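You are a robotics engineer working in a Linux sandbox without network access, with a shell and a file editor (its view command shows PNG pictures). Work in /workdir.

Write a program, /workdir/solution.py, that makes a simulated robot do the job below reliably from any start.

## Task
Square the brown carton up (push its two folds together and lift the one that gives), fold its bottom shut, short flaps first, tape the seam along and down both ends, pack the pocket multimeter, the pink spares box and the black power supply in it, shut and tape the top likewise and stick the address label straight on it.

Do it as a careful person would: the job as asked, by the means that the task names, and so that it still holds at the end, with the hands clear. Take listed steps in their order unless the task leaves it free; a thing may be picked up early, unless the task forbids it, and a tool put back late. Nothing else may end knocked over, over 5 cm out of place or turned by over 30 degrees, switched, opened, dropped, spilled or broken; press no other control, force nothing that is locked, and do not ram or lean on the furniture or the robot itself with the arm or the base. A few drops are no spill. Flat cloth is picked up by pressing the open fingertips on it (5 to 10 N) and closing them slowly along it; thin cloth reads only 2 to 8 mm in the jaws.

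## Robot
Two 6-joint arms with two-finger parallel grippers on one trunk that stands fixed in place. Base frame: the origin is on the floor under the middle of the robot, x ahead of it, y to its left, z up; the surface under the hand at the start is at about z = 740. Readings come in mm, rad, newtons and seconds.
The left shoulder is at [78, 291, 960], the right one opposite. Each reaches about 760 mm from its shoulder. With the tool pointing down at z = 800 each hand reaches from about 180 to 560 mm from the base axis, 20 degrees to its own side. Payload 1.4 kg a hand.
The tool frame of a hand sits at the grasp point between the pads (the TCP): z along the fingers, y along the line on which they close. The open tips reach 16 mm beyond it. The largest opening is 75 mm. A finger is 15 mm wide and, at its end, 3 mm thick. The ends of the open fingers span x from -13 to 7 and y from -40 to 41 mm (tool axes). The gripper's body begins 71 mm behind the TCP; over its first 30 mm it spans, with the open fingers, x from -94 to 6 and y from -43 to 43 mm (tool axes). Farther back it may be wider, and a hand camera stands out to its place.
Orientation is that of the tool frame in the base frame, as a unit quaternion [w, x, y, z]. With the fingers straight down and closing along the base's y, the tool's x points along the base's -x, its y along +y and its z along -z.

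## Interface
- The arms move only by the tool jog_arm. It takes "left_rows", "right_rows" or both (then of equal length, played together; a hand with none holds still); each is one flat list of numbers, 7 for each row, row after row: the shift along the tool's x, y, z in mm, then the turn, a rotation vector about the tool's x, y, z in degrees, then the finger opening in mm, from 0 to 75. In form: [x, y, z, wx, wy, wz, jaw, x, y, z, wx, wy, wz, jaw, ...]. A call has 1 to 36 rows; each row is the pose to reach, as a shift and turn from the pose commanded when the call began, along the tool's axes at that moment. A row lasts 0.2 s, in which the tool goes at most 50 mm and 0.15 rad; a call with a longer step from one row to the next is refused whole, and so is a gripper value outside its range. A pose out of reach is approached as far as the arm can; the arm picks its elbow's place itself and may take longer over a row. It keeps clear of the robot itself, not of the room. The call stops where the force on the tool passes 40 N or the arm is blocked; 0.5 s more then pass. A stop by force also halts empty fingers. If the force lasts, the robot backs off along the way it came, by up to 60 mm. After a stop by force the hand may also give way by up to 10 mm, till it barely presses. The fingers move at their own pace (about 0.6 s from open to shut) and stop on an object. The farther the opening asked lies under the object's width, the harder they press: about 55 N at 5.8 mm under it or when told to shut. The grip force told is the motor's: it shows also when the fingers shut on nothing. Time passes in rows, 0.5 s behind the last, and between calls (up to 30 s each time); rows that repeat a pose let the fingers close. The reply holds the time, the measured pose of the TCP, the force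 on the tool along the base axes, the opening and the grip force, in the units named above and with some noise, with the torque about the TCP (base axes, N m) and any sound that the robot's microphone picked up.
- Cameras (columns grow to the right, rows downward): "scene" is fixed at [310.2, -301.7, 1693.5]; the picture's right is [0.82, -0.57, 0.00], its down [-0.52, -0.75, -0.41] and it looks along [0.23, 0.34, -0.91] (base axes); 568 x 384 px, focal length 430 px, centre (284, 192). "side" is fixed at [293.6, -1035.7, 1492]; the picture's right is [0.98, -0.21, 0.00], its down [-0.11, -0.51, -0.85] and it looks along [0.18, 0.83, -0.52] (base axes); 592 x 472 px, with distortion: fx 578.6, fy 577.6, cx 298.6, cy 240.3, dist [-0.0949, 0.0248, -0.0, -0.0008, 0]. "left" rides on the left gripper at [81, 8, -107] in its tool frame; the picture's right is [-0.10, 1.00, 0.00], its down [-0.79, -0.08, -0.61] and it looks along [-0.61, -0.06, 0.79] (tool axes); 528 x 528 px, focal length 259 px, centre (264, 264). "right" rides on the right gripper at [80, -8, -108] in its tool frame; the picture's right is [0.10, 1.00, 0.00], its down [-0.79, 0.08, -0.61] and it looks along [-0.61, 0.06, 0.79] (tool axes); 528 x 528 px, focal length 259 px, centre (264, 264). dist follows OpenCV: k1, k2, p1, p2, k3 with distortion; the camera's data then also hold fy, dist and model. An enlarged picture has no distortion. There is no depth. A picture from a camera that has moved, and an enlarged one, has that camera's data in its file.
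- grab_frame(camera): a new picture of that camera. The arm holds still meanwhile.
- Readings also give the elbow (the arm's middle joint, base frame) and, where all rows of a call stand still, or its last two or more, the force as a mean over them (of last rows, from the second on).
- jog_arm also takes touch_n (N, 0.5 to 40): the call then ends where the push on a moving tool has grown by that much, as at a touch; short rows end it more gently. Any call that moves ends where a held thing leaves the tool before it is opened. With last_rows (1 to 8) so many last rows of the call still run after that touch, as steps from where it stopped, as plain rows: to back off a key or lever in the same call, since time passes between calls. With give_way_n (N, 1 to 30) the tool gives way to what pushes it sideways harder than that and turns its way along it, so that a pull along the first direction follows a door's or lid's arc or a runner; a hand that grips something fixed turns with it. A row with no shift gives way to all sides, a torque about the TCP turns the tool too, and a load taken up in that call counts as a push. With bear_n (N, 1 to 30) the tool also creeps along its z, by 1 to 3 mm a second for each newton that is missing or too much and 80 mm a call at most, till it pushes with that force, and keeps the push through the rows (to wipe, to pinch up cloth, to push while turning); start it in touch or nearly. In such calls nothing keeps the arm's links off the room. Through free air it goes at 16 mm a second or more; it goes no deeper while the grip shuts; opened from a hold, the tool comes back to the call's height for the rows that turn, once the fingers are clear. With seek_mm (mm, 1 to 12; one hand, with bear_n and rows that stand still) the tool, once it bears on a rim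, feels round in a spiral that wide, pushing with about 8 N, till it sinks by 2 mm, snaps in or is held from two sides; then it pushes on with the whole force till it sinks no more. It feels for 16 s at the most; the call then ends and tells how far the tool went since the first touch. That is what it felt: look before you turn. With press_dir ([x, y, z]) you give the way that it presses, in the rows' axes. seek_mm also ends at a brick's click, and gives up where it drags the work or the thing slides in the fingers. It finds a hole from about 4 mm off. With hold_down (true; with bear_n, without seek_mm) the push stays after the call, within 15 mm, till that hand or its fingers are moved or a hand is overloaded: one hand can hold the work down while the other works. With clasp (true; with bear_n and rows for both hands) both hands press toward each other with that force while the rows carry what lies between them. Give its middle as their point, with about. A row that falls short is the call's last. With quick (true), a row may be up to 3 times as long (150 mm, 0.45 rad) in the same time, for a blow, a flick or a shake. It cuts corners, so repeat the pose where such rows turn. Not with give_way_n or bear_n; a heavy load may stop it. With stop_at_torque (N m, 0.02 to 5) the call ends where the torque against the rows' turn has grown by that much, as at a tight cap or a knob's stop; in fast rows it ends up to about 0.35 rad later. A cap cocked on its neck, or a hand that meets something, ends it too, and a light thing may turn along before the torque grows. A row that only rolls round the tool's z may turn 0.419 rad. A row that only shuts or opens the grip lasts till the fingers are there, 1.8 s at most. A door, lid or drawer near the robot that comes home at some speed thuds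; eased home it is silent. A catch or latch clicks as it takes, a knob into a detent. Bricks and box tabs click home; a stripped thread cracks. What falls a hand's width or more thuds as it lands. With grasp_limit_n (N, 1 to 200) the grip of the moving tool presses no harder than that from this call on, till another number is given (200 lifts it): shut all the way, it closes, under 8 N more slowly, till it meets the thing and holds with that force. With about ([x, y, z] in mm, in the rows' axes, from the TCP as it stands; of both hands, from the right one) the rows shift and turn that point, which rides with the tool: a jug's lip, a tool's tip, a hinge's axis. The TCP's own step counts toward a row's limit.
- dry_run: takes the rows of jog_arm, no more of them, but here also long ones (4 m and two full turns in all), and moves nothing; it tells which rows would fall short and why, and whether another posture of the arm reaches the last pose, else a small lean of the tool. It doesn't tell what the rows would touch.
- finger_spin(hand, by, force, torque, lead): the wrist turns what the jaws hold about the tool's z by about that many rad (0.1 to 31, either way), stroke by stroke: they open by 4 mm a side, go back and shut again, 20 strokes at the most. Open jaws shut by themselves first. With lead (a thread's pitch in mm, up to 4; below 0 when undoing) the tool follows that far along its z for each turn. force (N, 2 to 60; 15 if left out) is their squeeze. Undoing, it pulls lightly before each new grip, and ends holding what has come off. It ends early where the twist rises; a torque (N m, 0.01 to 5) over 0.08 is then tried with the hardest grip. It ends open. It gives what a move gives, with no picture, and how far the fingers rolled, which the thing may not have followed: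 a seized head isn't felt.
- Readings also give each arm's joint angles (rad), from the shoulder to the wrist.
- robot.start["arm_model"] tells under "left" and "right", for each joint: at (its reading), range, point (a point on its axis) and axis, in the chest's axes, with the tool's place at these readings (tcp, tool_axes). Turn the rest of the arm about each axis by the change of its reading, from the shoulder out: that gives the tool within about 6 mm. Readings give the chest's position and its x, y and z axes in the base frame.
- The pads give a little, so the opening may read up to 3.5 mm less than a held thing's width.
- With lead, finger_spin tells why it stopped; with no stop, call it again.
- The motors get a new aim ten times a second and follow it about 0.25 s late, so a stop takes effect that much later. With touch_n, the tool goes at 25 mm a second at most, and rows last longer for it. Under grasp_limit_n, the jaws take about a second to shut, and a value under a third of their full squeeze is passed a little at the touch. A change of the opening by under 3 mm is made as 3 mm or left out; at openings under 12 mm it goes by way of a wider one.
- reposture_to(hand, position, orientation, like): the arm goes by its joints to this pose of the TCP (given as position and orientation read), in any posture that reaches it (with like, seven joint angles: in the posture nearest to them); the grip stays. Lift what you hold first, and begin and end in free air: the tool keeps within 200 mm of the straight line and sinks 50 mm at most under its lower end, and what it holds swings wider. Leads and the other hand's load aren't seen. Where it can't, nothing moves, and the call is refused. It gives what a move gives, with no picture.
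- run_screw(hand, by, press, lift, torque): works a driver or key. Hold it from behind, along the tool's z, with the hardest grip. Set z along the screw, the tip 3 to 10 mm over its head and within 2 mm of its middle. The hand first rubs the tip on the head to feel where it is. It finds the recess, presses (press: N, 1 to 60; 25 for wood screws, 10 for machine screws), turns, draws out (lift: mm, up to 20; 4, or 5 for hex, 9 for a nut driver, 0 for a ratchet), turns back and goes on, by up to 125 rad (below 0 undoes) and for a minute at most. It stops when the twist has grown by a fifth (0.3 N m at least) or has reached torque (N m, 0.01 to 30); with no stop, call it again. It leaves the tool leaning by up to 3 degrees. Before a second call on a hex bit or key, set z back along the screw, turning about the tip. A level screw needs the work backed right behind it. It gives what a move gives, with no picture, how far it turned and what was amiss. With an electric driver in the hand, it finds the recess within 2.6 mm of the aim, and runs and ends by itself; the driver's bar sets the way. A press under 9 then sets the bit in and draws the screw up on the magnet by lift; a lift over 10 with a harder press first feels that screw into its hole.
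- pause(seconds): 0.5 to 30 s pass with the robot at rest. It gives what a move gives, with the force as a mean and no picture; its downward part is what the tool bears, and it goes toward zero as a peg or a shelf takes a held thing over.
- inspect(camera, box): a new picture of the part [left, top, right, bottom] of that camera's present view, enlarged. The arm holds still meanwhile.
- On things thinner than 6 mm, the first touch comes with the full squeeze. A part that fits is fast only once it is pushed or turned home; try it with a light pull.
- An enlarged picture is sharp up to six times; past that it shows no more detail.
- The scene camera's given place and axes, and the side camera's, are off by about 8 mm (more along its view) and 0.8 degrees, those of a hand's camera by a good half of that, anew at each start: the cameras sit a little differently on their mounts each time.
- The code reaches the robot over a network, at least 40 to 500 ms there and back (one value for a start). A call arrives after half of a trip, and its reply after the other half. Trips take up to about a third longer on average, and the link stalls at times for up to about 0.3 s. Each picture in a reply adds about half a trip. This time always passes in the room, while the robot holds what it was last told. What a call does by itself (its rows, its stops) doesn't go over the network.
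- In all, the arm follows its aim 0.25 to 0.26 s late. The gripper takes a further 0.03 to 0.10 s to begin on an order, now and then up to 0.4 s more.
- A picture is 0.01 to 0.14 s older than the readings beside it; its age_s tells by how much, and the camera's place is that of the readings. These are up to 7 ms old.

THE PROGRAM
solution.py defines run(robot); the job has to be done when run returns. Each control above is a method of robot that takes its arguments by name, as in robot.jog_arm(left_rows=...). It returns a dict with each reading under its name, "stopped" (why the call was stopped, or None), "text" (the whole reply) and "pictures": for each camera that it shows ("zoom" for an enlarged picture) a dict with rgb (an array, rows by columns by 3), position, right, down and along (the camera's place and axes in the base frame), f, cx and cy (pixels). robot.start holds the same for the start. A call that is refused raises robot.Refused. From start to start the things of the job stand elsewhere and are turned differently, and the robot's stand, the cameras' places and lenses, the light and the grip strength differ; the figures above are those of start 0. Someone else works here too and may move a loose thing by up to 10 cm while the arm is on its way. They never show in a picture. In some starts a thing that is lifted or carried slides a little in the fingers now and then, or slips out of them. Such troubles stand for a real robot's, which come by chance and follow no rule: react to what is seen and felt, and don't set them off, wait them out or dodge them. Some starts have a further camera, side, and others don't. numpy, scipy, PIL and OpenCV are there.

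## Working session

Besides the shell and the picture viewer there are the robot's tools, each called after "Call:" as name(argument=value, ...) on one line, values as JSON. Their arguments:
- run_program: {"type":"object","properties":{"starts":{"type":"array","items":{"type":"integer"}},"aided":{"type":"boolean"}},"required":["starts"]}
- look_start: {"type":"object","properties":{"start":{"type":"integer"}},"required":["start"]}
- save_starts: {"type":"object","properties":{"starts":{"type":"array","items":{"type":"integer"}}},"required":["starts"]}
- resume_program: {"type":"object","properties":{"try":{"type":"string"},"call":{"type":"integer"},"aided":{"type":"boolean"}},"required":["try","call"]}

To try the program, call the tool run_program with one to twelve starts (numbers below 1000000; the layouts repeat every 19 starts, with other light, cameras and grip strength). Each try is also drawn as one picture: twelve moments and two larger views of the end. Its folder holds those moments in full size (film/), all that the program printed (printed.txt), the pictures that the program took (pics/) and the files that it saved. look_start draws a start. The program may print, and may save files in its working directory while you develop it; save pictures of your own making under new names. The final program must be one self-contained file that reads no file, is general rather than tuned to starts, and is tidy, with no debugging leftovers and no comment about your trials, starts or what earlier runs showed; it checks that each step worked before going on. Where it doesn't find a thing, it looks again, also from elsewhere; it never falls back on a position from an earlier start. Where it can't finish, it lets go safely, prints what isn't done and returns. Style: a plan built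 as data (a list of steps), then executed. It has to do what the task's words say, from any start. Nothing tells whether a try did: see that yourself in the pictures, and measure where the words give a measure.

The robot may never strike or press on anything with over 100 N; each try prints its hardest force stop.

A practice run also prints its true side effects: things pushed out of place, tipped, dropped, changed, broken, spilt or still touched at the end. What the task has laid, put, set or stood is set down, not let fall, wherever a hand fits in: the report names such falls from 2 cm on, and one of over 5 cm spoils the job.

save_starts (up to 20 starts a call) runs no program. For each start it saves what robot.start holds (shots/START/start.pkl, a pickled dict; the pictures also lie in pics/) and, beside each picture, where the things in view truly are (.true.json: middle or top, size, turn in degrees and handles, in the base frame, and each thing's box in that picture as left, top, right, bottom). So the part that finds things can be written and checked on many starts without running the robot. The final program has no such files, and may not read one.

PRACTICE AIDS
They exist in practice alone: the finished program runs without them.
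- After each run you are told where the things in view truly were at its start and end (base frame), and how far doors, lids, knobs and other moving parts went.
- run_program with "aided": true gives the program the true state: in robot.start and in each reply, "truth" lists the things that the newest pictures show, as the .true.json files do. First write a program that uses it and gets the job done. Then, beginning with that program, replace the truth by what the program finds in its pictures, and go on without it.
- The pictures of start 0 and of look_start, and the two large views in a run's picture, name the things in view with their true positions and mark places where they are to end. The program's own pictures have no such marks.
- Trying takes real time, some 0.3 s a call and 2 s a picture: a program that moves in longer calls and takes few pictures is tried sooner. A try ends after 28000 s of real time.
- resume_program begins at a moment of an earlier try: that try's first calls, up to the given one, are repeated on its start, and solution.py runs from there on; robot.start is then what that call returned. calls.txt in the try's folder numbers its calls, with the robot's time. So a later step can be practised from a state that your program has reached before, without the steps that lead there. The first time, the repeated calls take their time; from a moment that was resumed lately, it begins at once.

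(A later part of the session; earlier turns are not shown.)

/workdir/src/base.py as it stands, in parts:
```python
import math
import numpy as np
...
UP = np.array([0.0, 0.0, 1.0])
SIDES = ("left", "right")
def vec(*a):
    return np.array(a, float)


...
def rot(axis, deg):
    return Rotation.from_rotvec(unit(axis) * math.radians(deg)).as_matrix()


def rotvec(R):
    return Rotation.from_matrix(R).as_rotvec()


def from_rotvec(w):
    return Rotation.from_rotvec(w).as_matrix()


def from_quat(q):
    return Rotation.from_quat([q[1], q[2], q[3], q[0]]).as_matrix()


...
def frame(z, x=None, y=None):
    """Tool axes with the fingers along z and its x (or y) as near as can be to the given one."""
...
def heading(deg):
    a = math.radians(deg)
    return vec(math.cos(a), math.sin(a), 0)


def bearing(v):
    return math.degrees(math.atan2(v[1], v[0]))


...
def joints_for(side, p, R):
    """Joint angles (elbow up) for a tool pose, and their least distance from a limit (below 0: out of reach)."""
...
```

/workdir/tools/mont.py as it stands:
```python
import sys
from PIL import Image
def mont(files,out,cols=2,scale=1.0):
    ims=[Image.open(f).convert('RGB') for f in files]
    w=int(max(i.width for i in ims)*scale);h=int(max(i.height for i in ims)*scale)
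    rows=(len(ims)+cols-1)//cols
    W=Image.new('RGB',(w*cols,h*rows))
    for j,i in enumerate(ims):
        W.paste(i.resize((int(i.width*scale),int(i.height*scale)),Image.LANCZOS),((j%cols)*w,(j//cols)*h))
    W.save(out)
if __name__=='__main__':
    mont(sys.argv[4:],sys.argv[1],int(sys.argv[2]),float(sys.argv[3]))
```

Call:
run_program(starts=[0])

```text
start 0: the program ran to its end; ended at 23 s after 19 calls; force stops 0; side effects: none; picture: runs/004_start0/film.png
truly, at the start (base frame, mm): pocket multimeter middle [516.0, 271.0, 754.0], turned -132.0 degrees; brown carton inside top [474.0, -66.0, 818.0], turned -89.0 degrees; pink spares box middle [389.0, 198.0, 754.0], turned 136.0 degrees; black power supply middle [501.0, 120.0, 755.0], turned 1.0 degrees; address label middle [629.0, 182.0, 815.0], turned -87.0 degrees; brown carton front bottom flap middle [430.0, -67.0, 742.0], turned to 0.0 degrees (shut 90.0, open 0.0); brown carton left bottom flap middle [433.0, -32.0, 748.0], turned to 0.0 degrees (shut 90.0, open 0.0); brown carton back bottom flap middle [432.0, -217.0, 751.0], turned to 0.0 degrees (shut 90.0, open 0.0); brown carton right bottom flap middle [436.0, -252.0, 744.0], turned to -0.0 degrees (shut 90.0, open 0.0); brown carton left wall middle [516.0, -31.0, 748.0], turned to 2.0 degrees (shut 90.0, open 0.0); brown carton back wall middle [518.0, -216.0, 751.0], turned to 178.0 degrees (shut 90.0, open 0.0); brown carton right wall middle [519.0, -251.0, 744.0], turned to 2.0 degrees (shut 90.0, open 0.0); brown carton left top flap middle [598.0, -29.0, 748.0], turned to 0.0 degrees (shut 90.0, open 0.0); brown carton front top flap middle [602.0, -65.0, 742.0], turned to 0.0 degrees (shut 90.0,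 open 0.0); brown carton back top flap middle [605.0, -214.0, 751.0], turned to 0.0 degrees (shut 90.0, open 0.0); brown carton right top flap middle [601.0, -250.0, 744.0], turned to -0.0 degrees (shut 90.0, open 0.0)
truly, at the end (base frame, mm): brown carton middle [516.0, -66.0, 742.0], turned -89.0 degrees; pocket multimeter middle [516.0, 271.0, 754.0], turned -132.0 degrees; brown carton inside top [474.0, -66.0, 818.0], turned -89.0 degrees; pink spares box middle [389.0, 198.0, 754.0], turned 136.0 degrees; black power supply middle [501.0, 120.0, 755.0], turned 1.0 degrees; address label middle [629.0, 182.0, 815.0], turned -87.0 degrees; brown carton front bottom flap middle [430.0, -67.0, 742.0], turned to 0.0 degrees (shut 90.0, open 0.0); brown carton left bottom flap middle [433.0, -32.0, 748.0], turned to 0.0 degrees (shut 90.0, open 0.0); brown carton left wall middle [516.0, -31.0, 748.0], turned to 2.0 degrees (shut 90.0, open 0.0); brown carton back bottom flap middle [432.0, -217.0, 751.0], turned to 0.0 degrees (shut 90.0, open 0.0); brown carton back wall middle [518.0, -216.0, 751.0], turned to 178.0 degrees (shut 90.0, open 0.0); brown carton left top flap middle [598.0, -29.0, 748.0], turned to 0.0 degrees (shut 90.0, open 0.0); brown carton front top flap middle [602.0, -65.0, 742.0], turned to 0.0 degrees (shut 90.0, open 0.0); brown carton right bottom flap middle [436.0, -252.0, 744.0], turned to -0.0 degrees (shut 90.0, open 0.0); brown carton right wall middle [519.0, -251.0, 744.0], turned to 2.0 degrees (shut 90.0, open 0.0); brown carton back top flap middle [605.0, -214.0, 751.0], turned to 0.0 degrees (shut 90.0, open 0.0)
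truly, parts that move: brown carton front bottom flap turns from 90 (shut) to 0 (open) degrees: 0 at the start, 0 to 0 on the way, 0 at the end; brown carton left bottom flap turns from 90 (shut) to 0 (open) degrees: 0 at the start, 0 to 0 on the way, 0 at the end; brown carton back bottom flap turns from 90 (shut) to 0 (open) degrees: 0 at the start, 0 to 0 on the way, 0 at the end; brown carton right bottom flap turns from 90 (shut) to 0 (open) degrees: -0 at the start, -0 to -0 on the way, -0 at the end; brown carton left wall turns from 90 (shut) to 0 (open) degrees: 2 at the start, 2 to 2 on the way, 2 at the end; brown carton back wall turns from 90 (shut) to 0 (open) degrees: 178 at the start, 178 to 178 on the way, 178 at the end; brown carton right wall turns from 90 (shut) to 0 (open) degrees: 2 at the start, 2 to 2 on the way, 2 at the end; brown carton left top flap turns from 90 (shut) to 0 (open) degrees: 0 at the start, 0 to 0 on the way, 0 at the end
, 0.801, 0.0, 1.511, 0.67, 1.253, 0.471]
right_elbow: [249.0, -209.0, 1144.1]
right joints allow a turn about the tool's z of: [1.571, -2.618]
chest position: [-0.0, -0.1, 960.0]
chest axes: [[1.0, 0.0, 0.0], [0.0, 1.0, 0.0], [0.0, 0.0, 1.0]]
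stopped in row 7 (right hand): the force on the tool changed by as much as was asked; the commanded pose now lies on the row's line, as far along as the tool got
--- 0.72 [] None 17.9 [415.0, -50.5, 793.4] [0.001, -0.001, 0.984, 0.176] [1.4, 1.1, -0.3] [0.449, 0.801, 0.0, 1.511, 0.67, 1.253, 0.471]
--- 0.51 [] None 18.7 [414.7, -57.8, 812.1] [0.001, -0.001, 0.984, 0.175] [-0.9, 0.7, -1.7] [0.435, 0.756, 0.0, 1.51, 0.721, 1.253, 0.457]
--- 0.67 [] None 19.9 [414.7, -57.8, 811.9] [0.001, -0.001, 0.984, 0.175] [-0.6, -0.3, -1.3] [0.435, 0.756, 0.0, 1.51, 0.721, 1.253, 0.459]
--- 0.73 [] None 21.2 [517.4, -68.7, 832.9] [-0.008, 0.002, 0.985, 0.171] [2.8, 0.6, -1.7] [0.335, 1.344, 0.0, 0.297, 1.4, 1.241, 0.356]
clock: 21.2
left_position: [299.8, 148.2, 1021.1]
left_orientation: [0.003, 0.002, 1.0, -0.004]
left_force: [0.5, 0.3, -1.3]
left_wrist_torque: [0.01, -0.01, 0.04]
left_grip_width: 75.0
left_finger_force: 0.0
left_joint angles: [0.489, 0.197, 0.0, 1.443, 1.494, 1.567, 0.487]
left_elbow: [122.9, 266.0, 1219.0]
right_position: [517.4, -68.7, 832.9]
right_orientation: [-0.008, 0.002, 0.985, 0.171]
right_force: [2.8, 0.6, -1.7]
right_wrist_torque: [0.0, 0.01, -0.04]
right_grip_width: 0.0
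right_finger_force: 38.7
right_joint angles: [0.335, 1.344, 0.0, 0.297, 1.4, 1.241, 0.356]
right_elbow: [321.9, -209.2, 1019.9]
right hand out of reach, approached as far as the arm can: row 3 (row 3: the arm can't take that pose from this posture; short by 15.0 mm and 0.0 rad)
right joints allow a turn about the tool's z of: [1.745, 0.0]
chest position: [-0.0, -0.1, 960.0]
chest axes: [[1.0, 0.0, 0.0], [0.0, 1.0, 0.0], [0.0, 0.0, 1.0]]
--- 0.9 [] None 22.9 [420.1, -67.1, 835.6] [0.002, -0.003, 0.984, 0.179] [-2.2, -1.4, -1.5] [0.408, 0.723, 0.0, 1.468, 0.801, 1.244, 0.428]
{'stopped': None, 'text': "right hand would fall short: row 1 (row 1: the arm can't take that pose from this posture; short by 399.0 mm and 0.0 rad; no clear posture reaches the last pose from here)", 'right hand would fall short': "row 1 (row 1: the arm can't take that pose from this posture; short by 399.0 mm and 0.0 rad; no clear posture reaches the last pose from here)", 'pictures': {}}
0.4149181842803955 dict_keys(['stopped', 'text', 'taken', 'pictures']) taken
```

```bash
cd /workdir; cat runs/004_start0/printed.txt
```

```text
/workdir/runs/004_start0 True 2
--- 0.43 [] None 0.8 [315.7, -109.5, 936.6] [0.0, -0.001, 1.0, 0.002] [0.9, -0.1, -0.1] [0.565, 0.326, 0.0, 1.616, 1.197, 1.569, 0.564]
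clock: 0.8
left_position: [299.7, 148.2, 1021.1]
left_orientation: [0.003, 0.002, 1.0, -0.004]
left_force: [0.0, 0.0, 0.1]
left_wrist_torque: [0.01, 0.02, 0.01]
left_grip_width: 75.0
left_finger_force: 0.1
left_joint angles: [0.489, 0.197, 0.0, 1.443, 1.494, 1.567, 0.487]
left_elbow: [122.9, 266.0, 1219.0]
right_position: [315.7, -109.5, 936.6]
right_orientation: [0.0, -0.001, 1.0, 0.002]
right_force: [0.9, -0.1, -0.1]
right_wrist_torque: [-0.03, 0.02, 0.01]
right_grip_width: 75.0
right_finger_force: 0.1
right_joint angles: [0.565, 0.326, 0.0, 1.616, 1.197, 1.569, 0.564]
right_elbow: [148.1, -243.9, 1210.1]
right joints allow a turn about the tool's z of: [1.396, -2.793]
chest position: [-0.0, -0.1, 960.0]
chest axes: [[1.0, 0.0, 0.0], [0.0, 1.0, 0.0], [0.0, 0.0, 1.0]]
dict_keys(['stopped', 'text', 'clock', 'left_position', 'left_orientation', 'left_force', 'left_wrist_torque', 'left_grip_width', 'left_finger_force', 'left_joint angles', 'left_elbow', 'right_position', 'right_orientation', 'right_force', 'right_wrist_torque', 'right_grip_width', 'right_finger_force', 'right_joint angles', 'right_elbow', "right joints allow a turn about the tool's z of", 'chest position', 'chest axes', 'pictures'])
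--- 0.61 [] None 2.0 [315.6, -109.5, 936.6] [0.0, -0.001, 1.0, 0.002] [0.0, 0.1, 1.7] [0.565, 0.326, 0.0, 1.616, 1.197, 1.569, 0.564]
--- 0.43 [] None 2.8 [315.6, -109.5, 954.4] [-0.001, -0.001, 1.0, 0.001] [-1.7, -0.3, -1.7] [0.565, 0.323, 0.0, 1.552, 1.269, 1.569, 0.564]
--- 0.62 [] None 4.1 [315.7, -109.4, 954.4] [-0.001, -0.001, 1.0, 0.001] [0.0, 0.1, -1.5] [0.565, 0.323, 0.0, 1.552, 1.269, 1.569, 0.564]
--- 0.83 [] None 5.7 [414.8, -110.1, 955.6] [0.0, 0.001, 1.0, 0.001] [-6.2, -2.7, -1.7] [0.443, 0.709, 0.0, 0.962, 1.47, 1.571, 0.445]
--- 0.71 [] None 6.9 [415.1, -110.1, 955.6] [0.001, 0.001, 1.0, 0.001] [-2.6, -2.2, -1.5] [0.443, 0.709, 0.0, 0.962, 1.47, 1.571, 0.445]
--- 0.55 [] None 7.9 [414.8, -109.5, 954.9] [0.003, -0.001, 0.999, -0.038] [-2.9, -1.6, -1.2] [0.471, 0.752, 0.0, 0.89, 1.529, 1.641, 0.471]
--- 0.93 [] None 9.8 [414.8, -110.4, 953.6] [0.001, 0.001, 0.985, 0.174] [6.0, 1.4, 1.8] [0.321, 0.555, 0.0, 1.26, 1.21, 1.241, 0.342]
--- 0.85 [] None 11.4 [414.6, -110.1, 953.3] [-0.036, 0.212, 0.962, 0.171] [3.3, 1.2, 1.0] [0.284, 0.52, 0.0, 1.34, 1.178, 1.234, 0.735]
--- 1.0 [] None 13.0 [414.8, -109.8, 954.8] [0.003, 0.0, 0.984, 0.175] [-2.6, -0.9, -3.0] [0.321, 0.552, 0.0, 1.26, 1.208, 1.239, 0.344]
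--- 0.86 [] None 14.6 [414.5, -56.6, 814.7] [0.002, -0.001, 0.984, 0.176] [-2.0, -1.6, 1.0] [0.436, 0.75, 0.0, 1.506, 0.726, 1.253, 0.459]
--- 1.11 [] stopped in row 7 (right hand): the force on the tool changed by as much as was asked; the commanded pose now lies on the row's line, as far along as the tool got 16.7 [415.0, -50.5, 793.4] [0.001, -0.001, 0.984, 0.176] [1.7, 1.5, -0.6] [0.449, 0.801, 0.0, 1.511, 0.67, 1.253, 0.471]
clock: 16.7
left_position: [299.8, 148.2, 1021.1]
left_orientation: [0.003, 0.002, 1.0, -0.004]
left_force: [-0.6, 0.0, -0.7]
left_wrist_torque: [-0.02, 0.01, 0.0]
left_grip_width: 75.0
left_finger_force: 0.2
left_joint angles: [0.489, 0.197, 0.0, 1.443, 1.494, 1.567, 0.487]
left_elbow: [122.9, 266.0, 1219.0]
right_position: [415.0, -50.5, 793.4]
right_orientation: [0.001, -0.001, 0.984, 0.176]
right_force: [1.7, 1.5, -0.6]
right_wrist_torque: [0.05, 0.03, 0.02]
right_grip_width: 0.0
right_finger_force: 39.2
right_joint angles: [0.449, 0.801, 0.0, 1.511, 0.67, 1.253, 0.471]
right_elbow: [249.0, -209.0, 1144.1]
right joints allow a turn about the tool's z of: [1.571, -2.618]
chest position: [-0.0, -0.1, 960.0]
chest axes: [[1.0, 0.0, 0.0], [0.0, 1.0, 0.0], [0.0, 0.0, 1.0]]
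stopped in row 7 (right hand): the force on the tool changed by as much as was asked; the commanded pose now lies on the row's line, as far along as the tool got
--- 0.72 [] None 17.9 [415.0, -50.5, 793.4] [0.001, -0.001, 0.984, 0.176] [1.4, 1.1, -0.3] [0.449, 0.801, 0.0, 1.511, 0.67, 1.253, 0.471]
--- 0.51 [] None 18.7 [414.7, -57.8, 812.1] [0.001, -0.001, 0.984, 0.175] [-0.9, 0.7, -1.7] [0.435, 0.756, 0.0, 1.51, 0.721, 1.253, 0.457]
--- 0.67 [] None 19.9 [414.7, -57.8, 811.9] [0.001, -0.001, 0.984, 0.175] [-0.6, -0.3, -1.3] [0.435, 0.756, 0.0, 1.51, 0.721, 1.253, 0.459]
--- 0.73 [] None 21.2 [517.4, -68.7, 832.9] [-0.008, 0.002, 0.985, 0.171] [2.8, 0.6, -1.7] [0.335, 1.344, 0.0, 0.297, 1.4, 1.241, 0.356]
clock: 21.2
left_position: [299.8, 148.2, 1021.1]
left_orientation: [0.003, 0.002, 1.0, -0.004]
left_force: [0.5, 0.3, -1.3]
left_wrist_torque: [0.01, -0.01, 0.04]
left_grip_width: 75.0
left_finger_force: 0.0
left_joint angles: [0.489, 0.197, 0.0, 1.443, 1.494, 1.567, 0.487]
left_elbow: [122.9, 266.0, 1219.0]
right_position: [517.4, -68.7, 832.9]
right_orientation: [-0.008, 0.002, 0.985, 0.171]
right_force: [2.8, 0.6, -1.7]
right_wrist_torque: [0.0, 0.01, -0.04]
right_grip_width: 0.0
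right_finger_force: 38.7
right_joint angles: [0.335, 1.344, 0.0, 0.297, 1.4, 1.241, 0.356]
right_elbow: [321.9, -209.2, 1019.9]
right hand out of reach, approached as far as the arm can: row 3 (row 3: the arm can't take that pose from this posture; short by 15.0 mm and 0.0 rad)
right joints allow a turn about the tool's z of: [1.745, 0.0]
chest position: [-0.0, -0.1, 960.0]
chest axes: [[1.0, 0.0, 0.0], [0.0, 1.0, 0.0], [0.0, 0.0, 1.0]]
--- 0.9 [] None 22.9 [420.1, -67.1, 835.6] [0.002, -0.003, 0.984, 0.179] [-2.2, -1.4, -1.5] [0.408, 0.723, 0.0, 1.468, 0.801, 1.244, 0.428]
{'stopped': None, 'text': "right hand would fall short: row 1 (row 1: the arm can't take that pose from this posture; short by 399.0 mm and 0.0 rad; no clear posture reaches the last pose from here)", 'right hand would fall short': "row 1 (row 1: the arm can't take that pose from this posture; short by 399.0 mm and 0.0 rad; no clear posture reaches the last pose from here)", 'pictures': {}}
0.4149181842803955 dict_keys(['stopped', 'text', 'taken', 'pictures']) taken
```

```bash
cd /workdir; cat > src/rig.py <<'E'
class Trouble(Exception):
    """A step did not work out."""


class Pose:
    def __init__(self, p, R):
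        self.p, self.R = np.array(p, float), np.array(R, float)

    def __matmul__(self, other):
        if isinstance(other, Pose):
            return Pose(self.p + self.R @ other.p, self.R @ other.R)
        return np.asarray(other, float) @ self.R.T + self.p

    def __add__(self, shift):
        return Pose(self.p + shift, self.R)

    def inv(self):
        return Pose(-self.R.T @ self.p, self.R.T)

    def toward(self, other, t):
        return Pose(self.p + (other.p - self.p) * t, self.R @ from_rotvec(rotvec(self.R.T @ other.R) * t))

    def turned(self, axis, deg, about=None):
        about = self.p if about is None else about
        Q = rot(axis, deg)
        return Pose(about + Q @ (self.p - about), Q @ self.R)


def reach(side, pose):
    return joints_for(side, pose.p, pose.R)[1]


class Rig:
    """The robot, moved by poses in the base frame."""

    def __init__(self, robot):
        self.robot = robot
        self.now = robot.start
        self.aim = {s: self.pose(s) for s in SIDES}
        self.jaw = {s: float(np.clip(self.now[s + "_grip_width"], 0, 75)) for s in SIDES}

    def pose(self, side):
        return Pose(self.now[side + "_position"], from_quat(self.now[side + "_orientation"]))

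    def force(self, side):
        return np.array(self.now[side + "_force"])

    def width(self, side):
        return self.now[side + "_grip_width"]

    def play(self, rows, **options):
        """Run rows ({side: [(pose, jaw), ...]}); returns why they were stopped, or None."""
        count = max(len(r) for r in rows.values())
        for first in range(0, count, 36):
            part = {s: r[first:first + 36] for s, r in rows.items()}
            args = {}
            for s, r in part.items():
                back = self.aim[s].inv()
                flat = []
                for pose, jaw in r:
                    step = back @ pose
                    flat += [*step.p, *np.degrees(rotvec(step.R)), float(np.clip(jaw, 0, 75))]
                args[s + "_rows"] = [round(float(x), 4) for x in flat]
            self.now = self.robot.jog_arm(**args, **options)
            why = self.now["stopped"]
            if not why and "out of reach" in self.now["text"]:
                why = "out of reach"
            for s, r in part.items():
                self.aim[s], self.jaw[s] = self._aim_after(s, r, why, options)
            if why:
                return why
        return None

    def _aim_after(self, side, rows, why, options):
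        here = self.pose(side)
        if "bear_n" in options or "give_way_n" in options:
            return here, rows[-1][1]
        if not why:
            return rows[-1]
        if "row's line" not in why:
            found = re.search(r"row (\d+)", why)
            return here, rows[min(len(rows), int(found.group(1))) - 1 if found else -1][1]
        k = min(len(rows), int(re.search(r"row (\d+)", why).group(1)))
        poses = [self.aim[side]] + [r[0] for r in rows]
        best = None
        for a, b in zip(poses[max(0, k - 4):k], poses[max(0, k - 4) + 1:k + 1]):
            d = b.p - a.p
            t = float(np.clip((here.p - a.p) @ d / (d @ d), 0, 1)) if d @ d > 1e-6 else 1.0
            guess = a.toward(b, t)
            miss = np.linalg.norm(guess.p - here.p)
            if best is None or miss <= best[0]:
                best = (miss, guess)
        return best[1], rows[k - 1][1]

    def rows(self, keys, speed, turn):
        """Rows through the keys ({side: pose, side + '_jaw': opening, 'wait': rows}), in mm/s and degrees/s."""
        sides = [s for s in SIDES if any(s in k or s + "_jaw" in k for k in keys)]
        at, jaw = dict(self.aim), dict(self.jaw)
        out = {s: [] for s in sides}
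        for key in keys:
            step = min(48.0, key.get("speed", speed) * 0.2)
            swing = min(8.2, key.get("turn", turn) * 0.2)
            n = max(1, key.get("rows", 1))
            for s in sides:
                goal = key.get(s, at[s])
                angle = math.degrees(np.linalg.norm(rotvec(at[s].R.T @ goal.R)))
                n = max(n, math.ceil(np.linalg.norm(goal.p - at[s].p) / step - 1e-6), math.ceil(angle / swing - 1e-6))
            for s in sides:
                goal = key.get(s, at[s])
                jaw[s] = key.get(s + "_jaw", jaw[s])
                out[s] += [(at[s].toward(goal, (i + 1) / n), jaw[s]) for i in range(n)]
                at[s] = goal
        return out

    def go(self, *keys, speed=200.0, turn=40.0, **options):
        return self.play(self.rows(keys, speed, turn), **options)

    def grip(self, side, opening, **options):
        return self.go({side + "_jaw": opening, "rows": 2}, **options)

    def pause(self, seconds=0.5):
        self.now = self.robot.pause(seconds=seconds)
E
sed -i 's/^import math$/import math\nimport re/' src/base.py
cat > src/dev.py <<'E'
# development helpers (never part of the final program)
import json, pickle, os, time, sys
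from PIL import Image
np.set_printoptions(precision=1, suppress=True, linewidth=200)
_log = open('log.txt', 'a')
def L(*a):
    print(*a, file=_log); _log.flush()
_n = [0]
def savepic(pic, name, rig=None, truth=None):
    Image.fromarray(pic['rgb']).save(name + '.png')
    d = {k: v for k, v in pic.items() if k != 'rgb'}
    if rig is not None:
        d['now'] = {k: v for k, v in rig.now.items() if k not in ('pictures', 'truth', 'text')}
    d['truth'] = truth
    pickle.dump(d, open(name + '.pkl', 'wb'))
def proj(pic, P):
    d = np.asarray(P, float) - pic['position']
    z = d @ np.asarray(pic['along'])
    return np.stack([pic['cx'] + pic['f'] * (d @ np.asarray(pic['right'])) / z, pic['cy'] + pic['f'] * (d @ np.asarray(pic['down'])) / z], -1)
FIX = {}
def fixed_cam(rig, cam):
    if cam not in FIX:
        FIX[cam] = rig.robot.start.get('pictures', {}).get(cam) or rig.robot.grab_frame(camera=cam)['pictures'][cam]
    return FIX[cam]
def snap(rig, name, cam='side', at=None, size=250):
    if at is None:
        r = rig.robot.grab_frame(camera=cam); pic = r['pictures'][cam]
    else:
        base = fixed_cam(rig, cam) if cam in ('side', 'scene') else rig.robot.grab_frame(camera=cam)['pictures'][cam]
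        u = proj(base, at); H, W = base['rgb'].shape[:2]
        s = base['f'] * size / np.linalg.norm(np.asarray(at) - base['position'])
        sy = s * H / W
        u = [min(max(u[0], s), W - s), min(max(u[1], sy), H - sy)]
        box = [max(0, u[0] - s), max(0, u[1] - sy), min(W, u[0] + s), min(H, u[1] + sy)]
        r = rig.robot.inspect(camera=cam, box=[int(round(b)) for b in box]); pic = r['pictures']['zoom']
    _n[0] += 1
    savepic(pic, f'p{_n[0]:02d}_{name}_{cam}', rig, r.get('truth'))
    if r.get('truth'): rig.tr.update({x['name']: x for x in r['truth']})
    return pic
def T(rig):
    if not hasattr(rig, 'tr'): rig.tr = {}
    for x in (rig.now.get('truth') or []): rig.tr[x['name']] = x
    return rig.tr
def angles(rig):
    t = {x['name']: x for x in (rig.now.get('truth') or [])}
    s = ' '.join(f"{''.join(w[0] if w not in ('bottom','back') else ('B' if w=='bottom' else 'k') for w in n.split()[2:])}={x['now']:.0f}" for n, x in sorted(t.items()) if 'now' in x)
    c = t.get('brown carton')
    if c: s += f" C{c['centre']} yaw{c['yaw']} tilt{c['tilt']}"
    for n in t:
        if 'tape' in n or 'gun' in n: s += ' ' + str(t[n])
    return s
def st(rig, tag, why=None, sides=SIDES):
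    L(f"[{rig.now['clock']:.0f}] {tag}:", *(f"{s[0]} p{rig.pose(s).p} e{rig.pose(s).p - rig.aim[s].p} F{rig.force(s)} w{rig.width(s):.1f}" for s in sides), (why or '')[:90], rig.now.get('sound', ''))
    a = angles(rig)
    if a: L('      ', a)
E
cat > tools/load.py <<'E'
def load(g, names=('base','rig','dev')):
    for n in names:
        f=f'/workdir/src/{n}.py'
        exec(compile(open(f).read(),f,'exec'),g)
E
cat > solution.py <<'E'
import sys; sys.path.insert(0,'/workdir/tools')
from load import load; load(globals())
def run(robot):
    rig=Rig(robot); T(rig)
    D=frame(-UP,x=(-1,0,0))
    side=robot.start['pictures']['side']
    P=vec(420,-250,900)
    v=side['position']-P; b=bearing(v)
    # tool y toward camera, then tool x toward the camera
    for name,xdir in (('a',b-90),('b',b)):
        R=frame(-UP,x=heading(xdir))
        L(joints_for('right',P,R))
        for jaw in (75,0):
            w=rig.go({'right':Pose(P,R),'right_jaw':jaw},{'rows':4}); st(rig,name,w); L(rig.now['right_joint angles'])
            snap(rig,name,'side',P+UP*70,170)
            snap(rig,name,'right')
    # horizontal tool seen from above
    sc=robot.start['pictures']['scene']
    for name,R in (('c',frame(heading(20),x=UP)),('d',frame(heading(20),y=UP))):
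        P=vec(560,-100,900)
        L(joints_for('right',P,R))
        for jaw in (75,0):
            w=rig.go({'right':Pose(P,R),'right_jaw':jaw},{'rows':4}); st(rig,name,w); L(rig.now['right_joint angles'])
            snap(rig,name,'scene',P-heading(20)*70,200)
            snap(rig,name,'side',P-heading(20)*70,170)
E
```

```text
(no output)
```

Call:
run_program(starts=[0], aided=true)

```text
start 0: the program ran to its end; ended at 22 s after 24 calls; force stops 0; side effects: none; picture: runs/005_start0/film.png
truly, at the start (base frame, mm): pocket multimeter middle [516.0, 271.0, 754.0], turned -132.0 degrees; brown carton inside top [474.0, -66.0, 818.0], turned -89.0 degrees; pink spares box middle [389.0, 198.0, 754.0], turned 136.0 degrees; black power supply middle [501.0, 120.0, 755.0], turned 1.0 degrees; address label middle [629.0, 182.0, 815.0], turned -87.0 degrees; brown carton front bottom flap middle [430.0, -67.0, 742.0], turned to 0.0 degrees (shut 90.0, open 0.0); brown carton left bottom flap middle [433.0, -32.0, 748.0], turned to 0.0 degrees (shut 90.0, open 0.0); brown carton back bottom flap middle [432.0, -217.0, 751.0], turned to 0.0 degrees (shut 90.0, open 0.0); brown carton right bottom flap middle [436.0, -252.0, 744.0], turned to -0.0 degrees (shut 90.0, open 0.0); brown carton left wall middle [516.0, -31.0, 748.0], turned to 2.0 degrees (shut 90.0, open 0.0); brown carton back wall middle [518.0, -216.0, 751.0], turned to 178.0 degrees (shut 90.0, open 0.0); brown carton right wall middle [519.0, -251.0, 744.0], turned to 2.0 degrees (shut 90.0, open 0.0); brown carton left top flap middle [598.0, -29.0, 748.0], turned to 0.0 degrees (shut 90.0, open 0.0); brown carton front top flap middle [602.0, -65.0, 742.0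], turned to 0.0 degrees (shut 90.0, open 0.0); brown carton back top flap middle [605.0, -214.0, 751.0], turned to 0.0 degrees (shut 90.0, open 0.0); brown carton right top flap middle [601.0, -250.0, 744.0], turned to -0.0 degrees (shut 90.0, open 0.0)
truly, at the end (base frame, mm): pocket multimeter middle [516.0, 271.0, 754.0], turned -132.0 degrees; brown carton inside top [474.0, -66.0, 818.0], turned -89.0 degrees; pink spares box middle [389.0, 198.0, 754.0], turned 136.0 degrees; black power supply middle [501.0, 120.0, 755.0], turned 1.0 degrees; address label middle [629.0, 182.0, 815.0], turned -87.0 degrees; brown carton back wall middle [518.0, -216.0, 751.0], turned to 178.0 degrees (shut 90.0, open 0.0); brown carton back bottom flap middle [432.0, -217.0, 751.0], turned to 0.0 degrees (shut 90.0, open 0.0); brown carton right wall middle [519.0, -251.0, 744.0], turned to 2.0 degrees (shut 90.0, open 0.0); brown carton right bottom flap middle [436.0, -252.0, 744.0], turned to -0.0 degrees (shut 90.0, open 0.0); brown carton front bottom flap middle [430.0, -67.0, 742.0], turned to 0.0 degrees (shut 90.0, open 0.0); brown carton back top flap middle [605.0, -214.0, 751.0], turned to 0.0 degrees (shut 90.0, open 0.0); brown carton left wall middle [516.0, -31.0, 748.0], turned to 2.0 degrees (shut 90.0, open 0.0); brown carton left bottom flap middle [433.0, -32.0, 748.0], turned to 0.0 degrees (shut 90.0, open 0.0); brown carton right top flap middle [601.0, -250.0, 744.0], turned to -0.0 degrees (shut 90.0, open 0.0); brown carton front top flap middle [602.0, -65.0, 742.0], turned to 0.0 degrees (shut 90.0, open 0.0); brown carton left top flap middle [598.0, -29.0, 748.0], turned to 0.0 degrees (shut 90.0, open 0.0)
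truly, parts that move: brown carton front bottom flap turns from 90 (shut) to 0 (open) degrees: 0 at the start, 0 to 0 on the way, 0 at the end; brown carton left bottom flap turns from 90 (shut) to 0 (open) degrees: 0 at the start, 0 to 0 on the way, 0 at the end; brown carton back bottom flap turns from 90 (shut) to 0 (open) degrees: 0 at the start, 0 to 0 on the way, 0 at the end; brown carton right bottom flap turns from 90 (shut) to 0 (open) degrees: -0 at the start, -0 to -0 on the way, -0 at the end; brown carton left wall turns from 90 (shut) to 0 (open) degrees: 2 at the start, 2 to 2 on the way, 2 at the end; brown carton back wall turns from 90 (shut) to 0 (open) degrees: 178 at the start, 178 to 178 on the way, 178 at the end; brown carton right wall turns from 90 (shut) to 0 (open) degrees: 2 at the start, 2 to 2 on the way, 2 at the end; brown carton left top flap turns from 90 (shut) to 0 (open) degrees: 0 at the start, 0 to 0 on the way, 0 at the end
```

```bash
cd /workdir; d=$(ls -d runs/* | tail -1); cat $d/log.txt | cut -c1-250; python3 tools/mont.py v/a.png 4 0.8 $d/p*.png
```

```text
(array([0.1, 0.5, 1.4, 1.2, 1.6, 0.3]), np.float64(0.38493352509300727))
[2] a: l p[ 299.7  148.2 1021.1] e[ 0.  -0.1  0. ] F[0. 0. 0.] w75.0 r p[ 419.4 -250.   900.6] e[-0.6  0.   0.6] F[-2.   0.1  0.3] w75.0  
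       kBf=0 ktf=0 kw=178 fBf=0 ftf=0 lBf=0 ltf=0 lw=2 rBf=-0 rtf=-0 rw=2
[0.108, 0.548, 0.0, 1.44, 1.157, 1.573, 0.265]
[5] a: l p[ 299.7  148.2 1021.1] e[ 0.  -0.1  0. ] F[0.  0.7 0.1] w75.0 r p[ 420.5 -249.6  900.6] e[0.5 0.4 0.6] F[ 0.1 -0.2  0.5] w0.0  
       kBf=0 ktf=0 kw=178 fBf=0 ftf=0 lBf=0 ltf=0 lw=2 rBf=-0 rtf=-0 rw=2
[0.106, 0.55, 0.0, 1.438, 1.155, 1.571, 0.267]
(array([ 0.2,  0.4,  1.6,  1.1,  1.6, -1.2]), np.float64(0.43743054243277557))
[10] b: l p[ 299.7  148.2 1021.1] e[ 0.  -0.1  0. ] F[ 0.   0.2 -0.6] w75.0 r p[ 419.7 -250.4  899.7] e[-0.3 -0.4 -0.3] F[-1. -1.  0.] w75.0  
       kBf=0 ktf=0 kw=178 fBf=0 ftf=0 lBf=0 ltf=0 lw=2 rBf=-0 rtf=-0 rw=2
[0.248, 0.445, 0.0, 1.6, 1.1, 1.573, -1.161]
[12] b: l p[ 299.7  148.2 1021.1] e[ 0.  -0.1  0. ] F[-0.3 -0.3  1.2] w75.0 r p[ 420.3 -250.1  900. ] e[ 0.3 -0.1  0. ] F[ 0.9  0.  -0.2] w0.0  
       kBf=0 ktf=0 kw=178 fBf=0 ftf=0 lBf=0 ltf=0 lw=2 rBf=-0 rtf=-0 rw=2
[0.25, 0.447, 0.0, 1.597, 1.1, 1.573, -1.161]
(array([ 0.4,  1. ,  2.2, -1.6,  1.6,  3.1]), np.float64(-1.082592653589793))
[16] c: l p[ 299.7  148.2 1021.1] e[ 0.  -0.1  0. ] F[ 0.   0.2 -0.2] w75.0 r p[ 497.1 -164.4  899.9] e[0. 0. 0.] F[-1.2 -1.   1.8] w74.8 out of reach 
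       kBf=0 ktf=0 kw=178 fBf=0 ftf=0 lBf=0 ltf=0 lw=2 rBf=-0 rtf=-0 rw=2
[0.59, 0.408, 0.0, 2.25, -0.319, 2.208, -2.051]
[18] c: l p[ 299.7  148.2 1021.1] e[ 0.  -0.1  0. ] F[-0.1 -0.4 -0.4] w75.0 r p[ 497.  -164.   899.5] e[0. 0. 0.] F[-0.5 -1.1 -0.8] w0.0 out of reach 
       kBf=0 ktf=0 kw=178 fBf=0 ftf=0 lBf=0 ltf=0 lw=2 rBf=-0 rtf=-0 rw=2
[0.592, 0.412, 0.0, 2.251, -0.33, 2.211, -2.054]
(array([ 0.3,  0.8,  2.2, -1.5,  1.5,  1.6]), np.float64(0.06276461992008309))
[20] d: l p[ 299.8  148.2 1021.1] e[ 0.1 -0.1  0. ] F[-0.4  0.5 -0.1] w75.0 r p[ 497.1 -162.7  899.9] e[0. 0. 0.] F[-0.7  0.   0.6] w74.8 out of reach 
       kBf=0 ktf=0 kw=178 fBf=0 ftf=0 lBf=0 ltf=0 lw=2 rBf=-0 rtf=-0 rw=2
[0.595, 0.415, 0.0, 2.25, -0.332, 2.218, -2.059]
[22] d: l p[ 299.8  148.2 1021.1] e[ 0.1 -0.1  0. ] F[-0.7 -0.6  0.3] w75.0 r p[ 496.8 -162.4  899.7] e[0. 0. 0.] F[ 0.6 -0.4  0.6] w0.0 out of reach 
       kBf=0 ktf=0 kw=178 fBf=0 ftf=0 lBf=0 ltf=0 lw=2 rBf=-0 rtf=-0 rw=2
[0.599, 0.417, 0.0, 2.243, -0.318, 2.227, -2.053]
```

View /workdir/v/a.png

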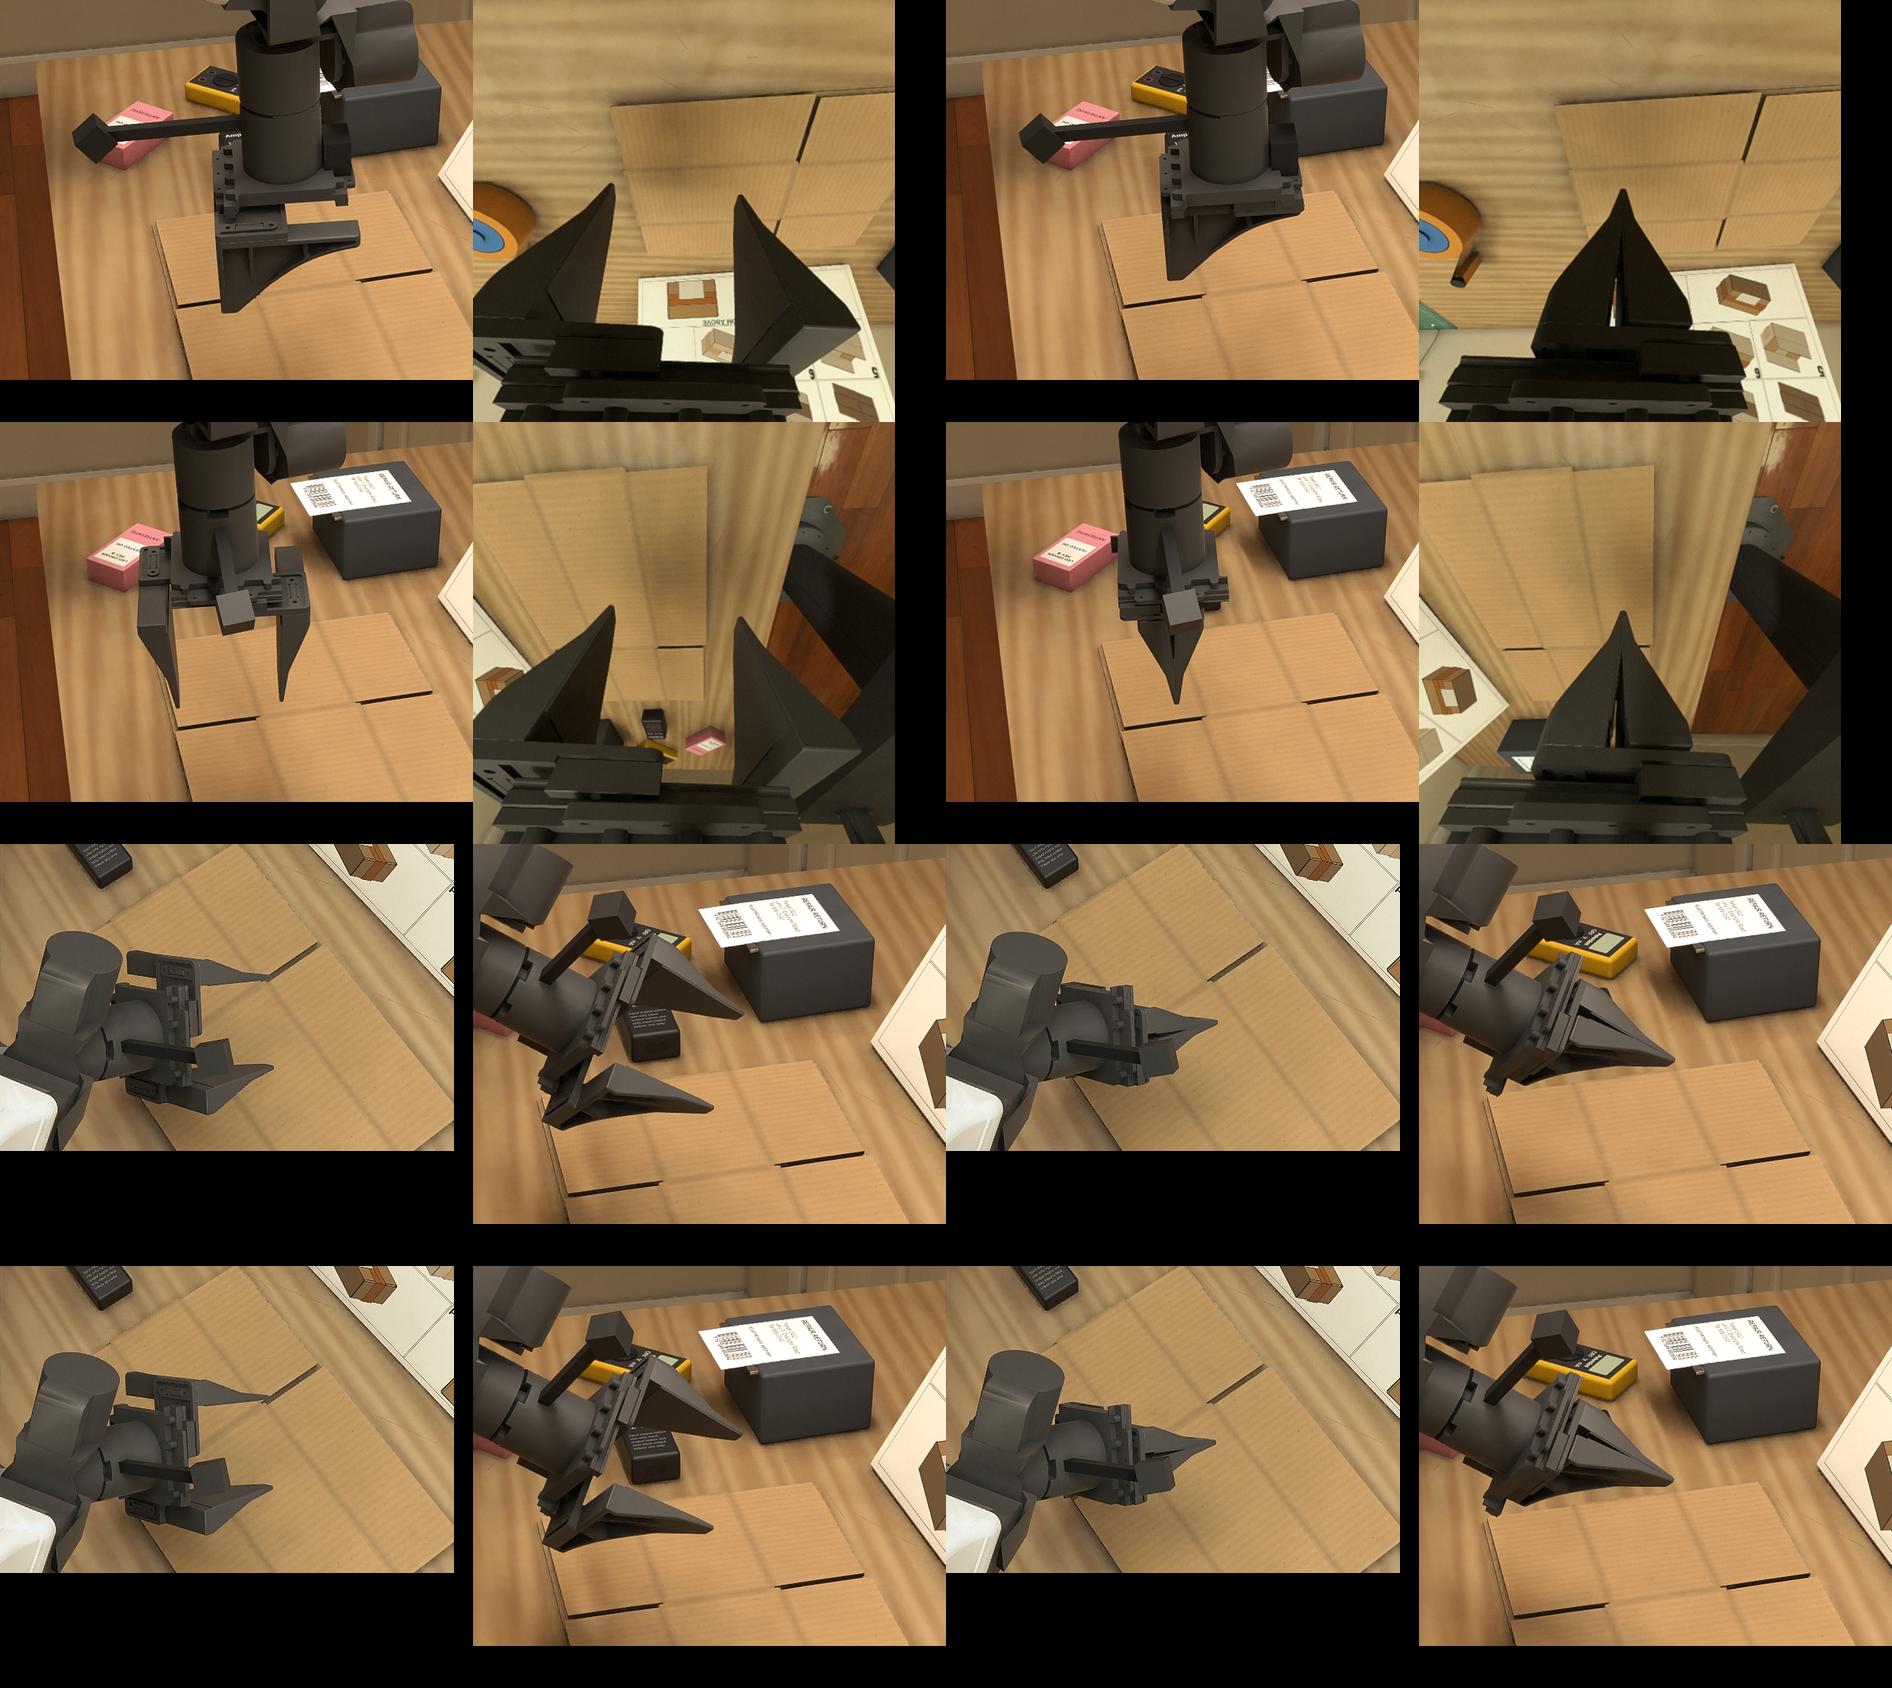

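```bash
cd /workdir; cat > tools/show.sh <<'E'
#!/bin/bash
# show.sh [cols] [scale] [glob]: print the last run's log and tile its pictures
cd /workdir; d=$(ls -d runs/* | tail -1); echo $d; cut -c1-${W:-230} $d/log.txt; grep -A12 Traceback $d/printed.txt | tail -8
ls $d/${3:-p[0-9]*}.png >/dev/null 2>&1 && python3 tools/mont.py v/a.png ${1:-4} ${2:-0.7} $d/${3:-p[0-9]*}.png
E
chmod +x tools/show.sh
cat > solution.py <<'E'
import sys; sys.path.insert(0,'/workdir/tools')
from load import load; load(globals())
def tip(P,R): return Pose(P-R[:,2]*16,R)
def run(robot):
    rig=Rig(robot); tr=T(rig)
    ci=tr['brown carton inside']; u=heading(ci['yaw']); t=heading(ci['yaw']+90)
    c=vec(*ci['top'])+t*42; c[2]=TABLE
    RL=frame(-UP*math.cos(math.radians(40))+u*math.sin(math.radians(40)),x=-t)
    RR=frame(-UP*math.cos(math.radians(30))-u*math.sin(math.radians(30)),x=-t)
    pl=c-u*125; pr=c+u*278
    L(joints_for('left',tip(pl,RL).p,RL),joints_for('right',tip(pr,RR).p,RR))
    w=rig.go({'left':tip(pl+UP*150,RL),'right':tip(pr+UP*150,RR),'left_jaw':0,'right_jaw':0},{'left':tip(pl+UP*15,RL),'right':tip(pr+UP*15,RR)},{'rows':3}); st(rig,'above',w)
    for z in (8,4,0,-4,-8):
        w=rig.go({'left':tip(pl+UP*z,RL),'right':tip(pr+UP*z,RR)},{'rows':3}); st(rig,f'z{z}',w)
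    snap(rig,'down','side',c+u*75,330)
    snap(rig,'down','left'); snap(rig,'down','right')
E
```

```text
(no output)
```

Call:
run_program(starts=[6], aided=true)

```text
start 6: the program ran to its end; ended at 13 s after 9 calls; force stops 0; side effects: none; picture: runs/006_start6/film.png
truly, at the start (base frame, mm): brown carton middle [367.0, -200.0, 742.0], turned -95.0 degrees; pocket multimeter middle [326.0, 247.0, 754.0], turned 87.0 degrees; brown carton inside top [325.0, -197.0, 818.0], turned -95.0 degrees; pink spares box middle [354.0, 121.0, 754.0], turned -3.0 degrees; black power supply middle [389.0, 15.0, 755.0], turned -95.0 degrees; address label middle [519.0, 126.0, 815.0], turned -96.0 degrees; brown carton left bottom flap middle [288.0, -158.0, 748.0], turned to 0.0 degrees (shut 90.0, open 0.0); brown carton front bottom flap middle [281.0, -192.0, 742.0], turned to 0.0 degrees (shut 90.0, open 0.0); brown carton left wall middle [370.0, -166.0, 748.0], turned to 2.0 degrees (shut 90.0, open 0.0); label feeder middle [545.0, 123.0, 777.0], turned -96.0 degrees; brown carton left top flap middle [452.0, -173.0, 748.0], turned to 0.0 degrees (shut 90.0, open 0.0); brown carton front top flap middle [453.0, -209.0, 742.0], turned to 0.0 degrees (shut 90.0, open 0.0); brown carton back bottom flap middle [267.0, -342.0, 751.0], turned to 0.0 degrees (shut 90.0, open 0.0); brown carton back wall middle [353.0, -350.0, 751.0], turned to 178.0 degrees (shut 90.0, open 0.0); brown carton right bottom flap middle [267.0, -377.0, 744.0], turned to -0.0 degrees (shut 90.0, open 0.0); brown carton right wall middle [349.0, -385.0, 744.0], turned to 2.0 degrees (shut 90.0, open 0.0)
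truly, at the end (base frame, mm): brown carton middle [367.0, -200.0, 742.0], turned -95.0 degrees; pocket multimeter middle [326.0, 247.0, 754.0], turned 87.0 degrees; brown carton inside top [325.0, -197.0, 818.0], turned -95.0 degrees; pink spares box middle [354.0, 121.0, 754.0], turned -3.0 degrees; black power supply middle [389.0, 15.0, 755.0], turned -95.0 degrees; address label middle [519.0, 126.0, 815.0], turned -96.0 degrees; brown carton left wall middle [370.0, -166.0, 748.0], turned to 2.0 degrees (shut 90.0, open 0.0); brown carton right wall middle [349.0, -385.0, 744.0], turned to 2.0 degrees (shut 90.0, open 0.0); brown carton left top flap middle [452.0, -173.0, 748.0], turned to 0.0 degrees (shut 90.0, open 0.0); brown carton left bottom flap middle [288.0, -158.0, 748.0], turned to 0.0 degrees (shut 90.0, open 0.0); brown carton right top flap middle [431.0, -392.0, 744.0], turned to -0.0 degrees (shut 90.0, open 0.0); brown carton right bottom flap middle [267.0, -377.0, 744.0], turned to -0.0 degrees (shut 90.0, open 0.0); brown carton back wall middle [353.0, -350.0, 751.0], turned to 178.0 degrees (shut 90.0, open 0.0); brown carton front top flap middle [453.0, -209.0, 742.0], turned to 0.0 degrees (shut 90.0, open 0.0); brown carton front bottom flap middle [281.0, -192.0, 742.0], turned to 0.0 degrees (shut 90.0, open 0.0); brown carton back top flap middle [439.0, -358.0, 751.0], turned to 0.0 degrees (shut 90.0, open 0.0)
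truly, parts that move: brown carton left bottom flap turns from 90 (shut) to 0 (open) degrees: 0 at the start, 0 to 0 on the way, 0 at the end; brown carton front bottom flap turns from 90 (shut) to 0 (open) degrees: 0 at the start, 0 to 0 on the way, 0 at the end; brown carton left wall turns from 90 (shut) to 0 (open) degrees: 2 at the start, 2 to 2 on the way, 2 at the end; brown carton left top flap turns from 90 (shut) to 0 (open) degrees: 0 at the start, 0 to 0 on the way, 0 at the end; brown carton front top flap turns from 90 (shut) to 0 (open) degrees: 0 at the start, 0 to 0 on the way, 0 at the end; brown carton back bottom flap turns from 90 (shut) to 0 (open) degrees: 0 at the start, 0 to 0 on the way, 0 at the end; brown carton back wall turns from 90 (shut) to 0 (open) degrees: 178 at the start, 178 to 178 on the way, 178 at the end; brown carton right bottom flap turns from 90 (shut) to 0 (open) degrees: -0 at the start, -0 to -0 on the way, -0 at the end
```

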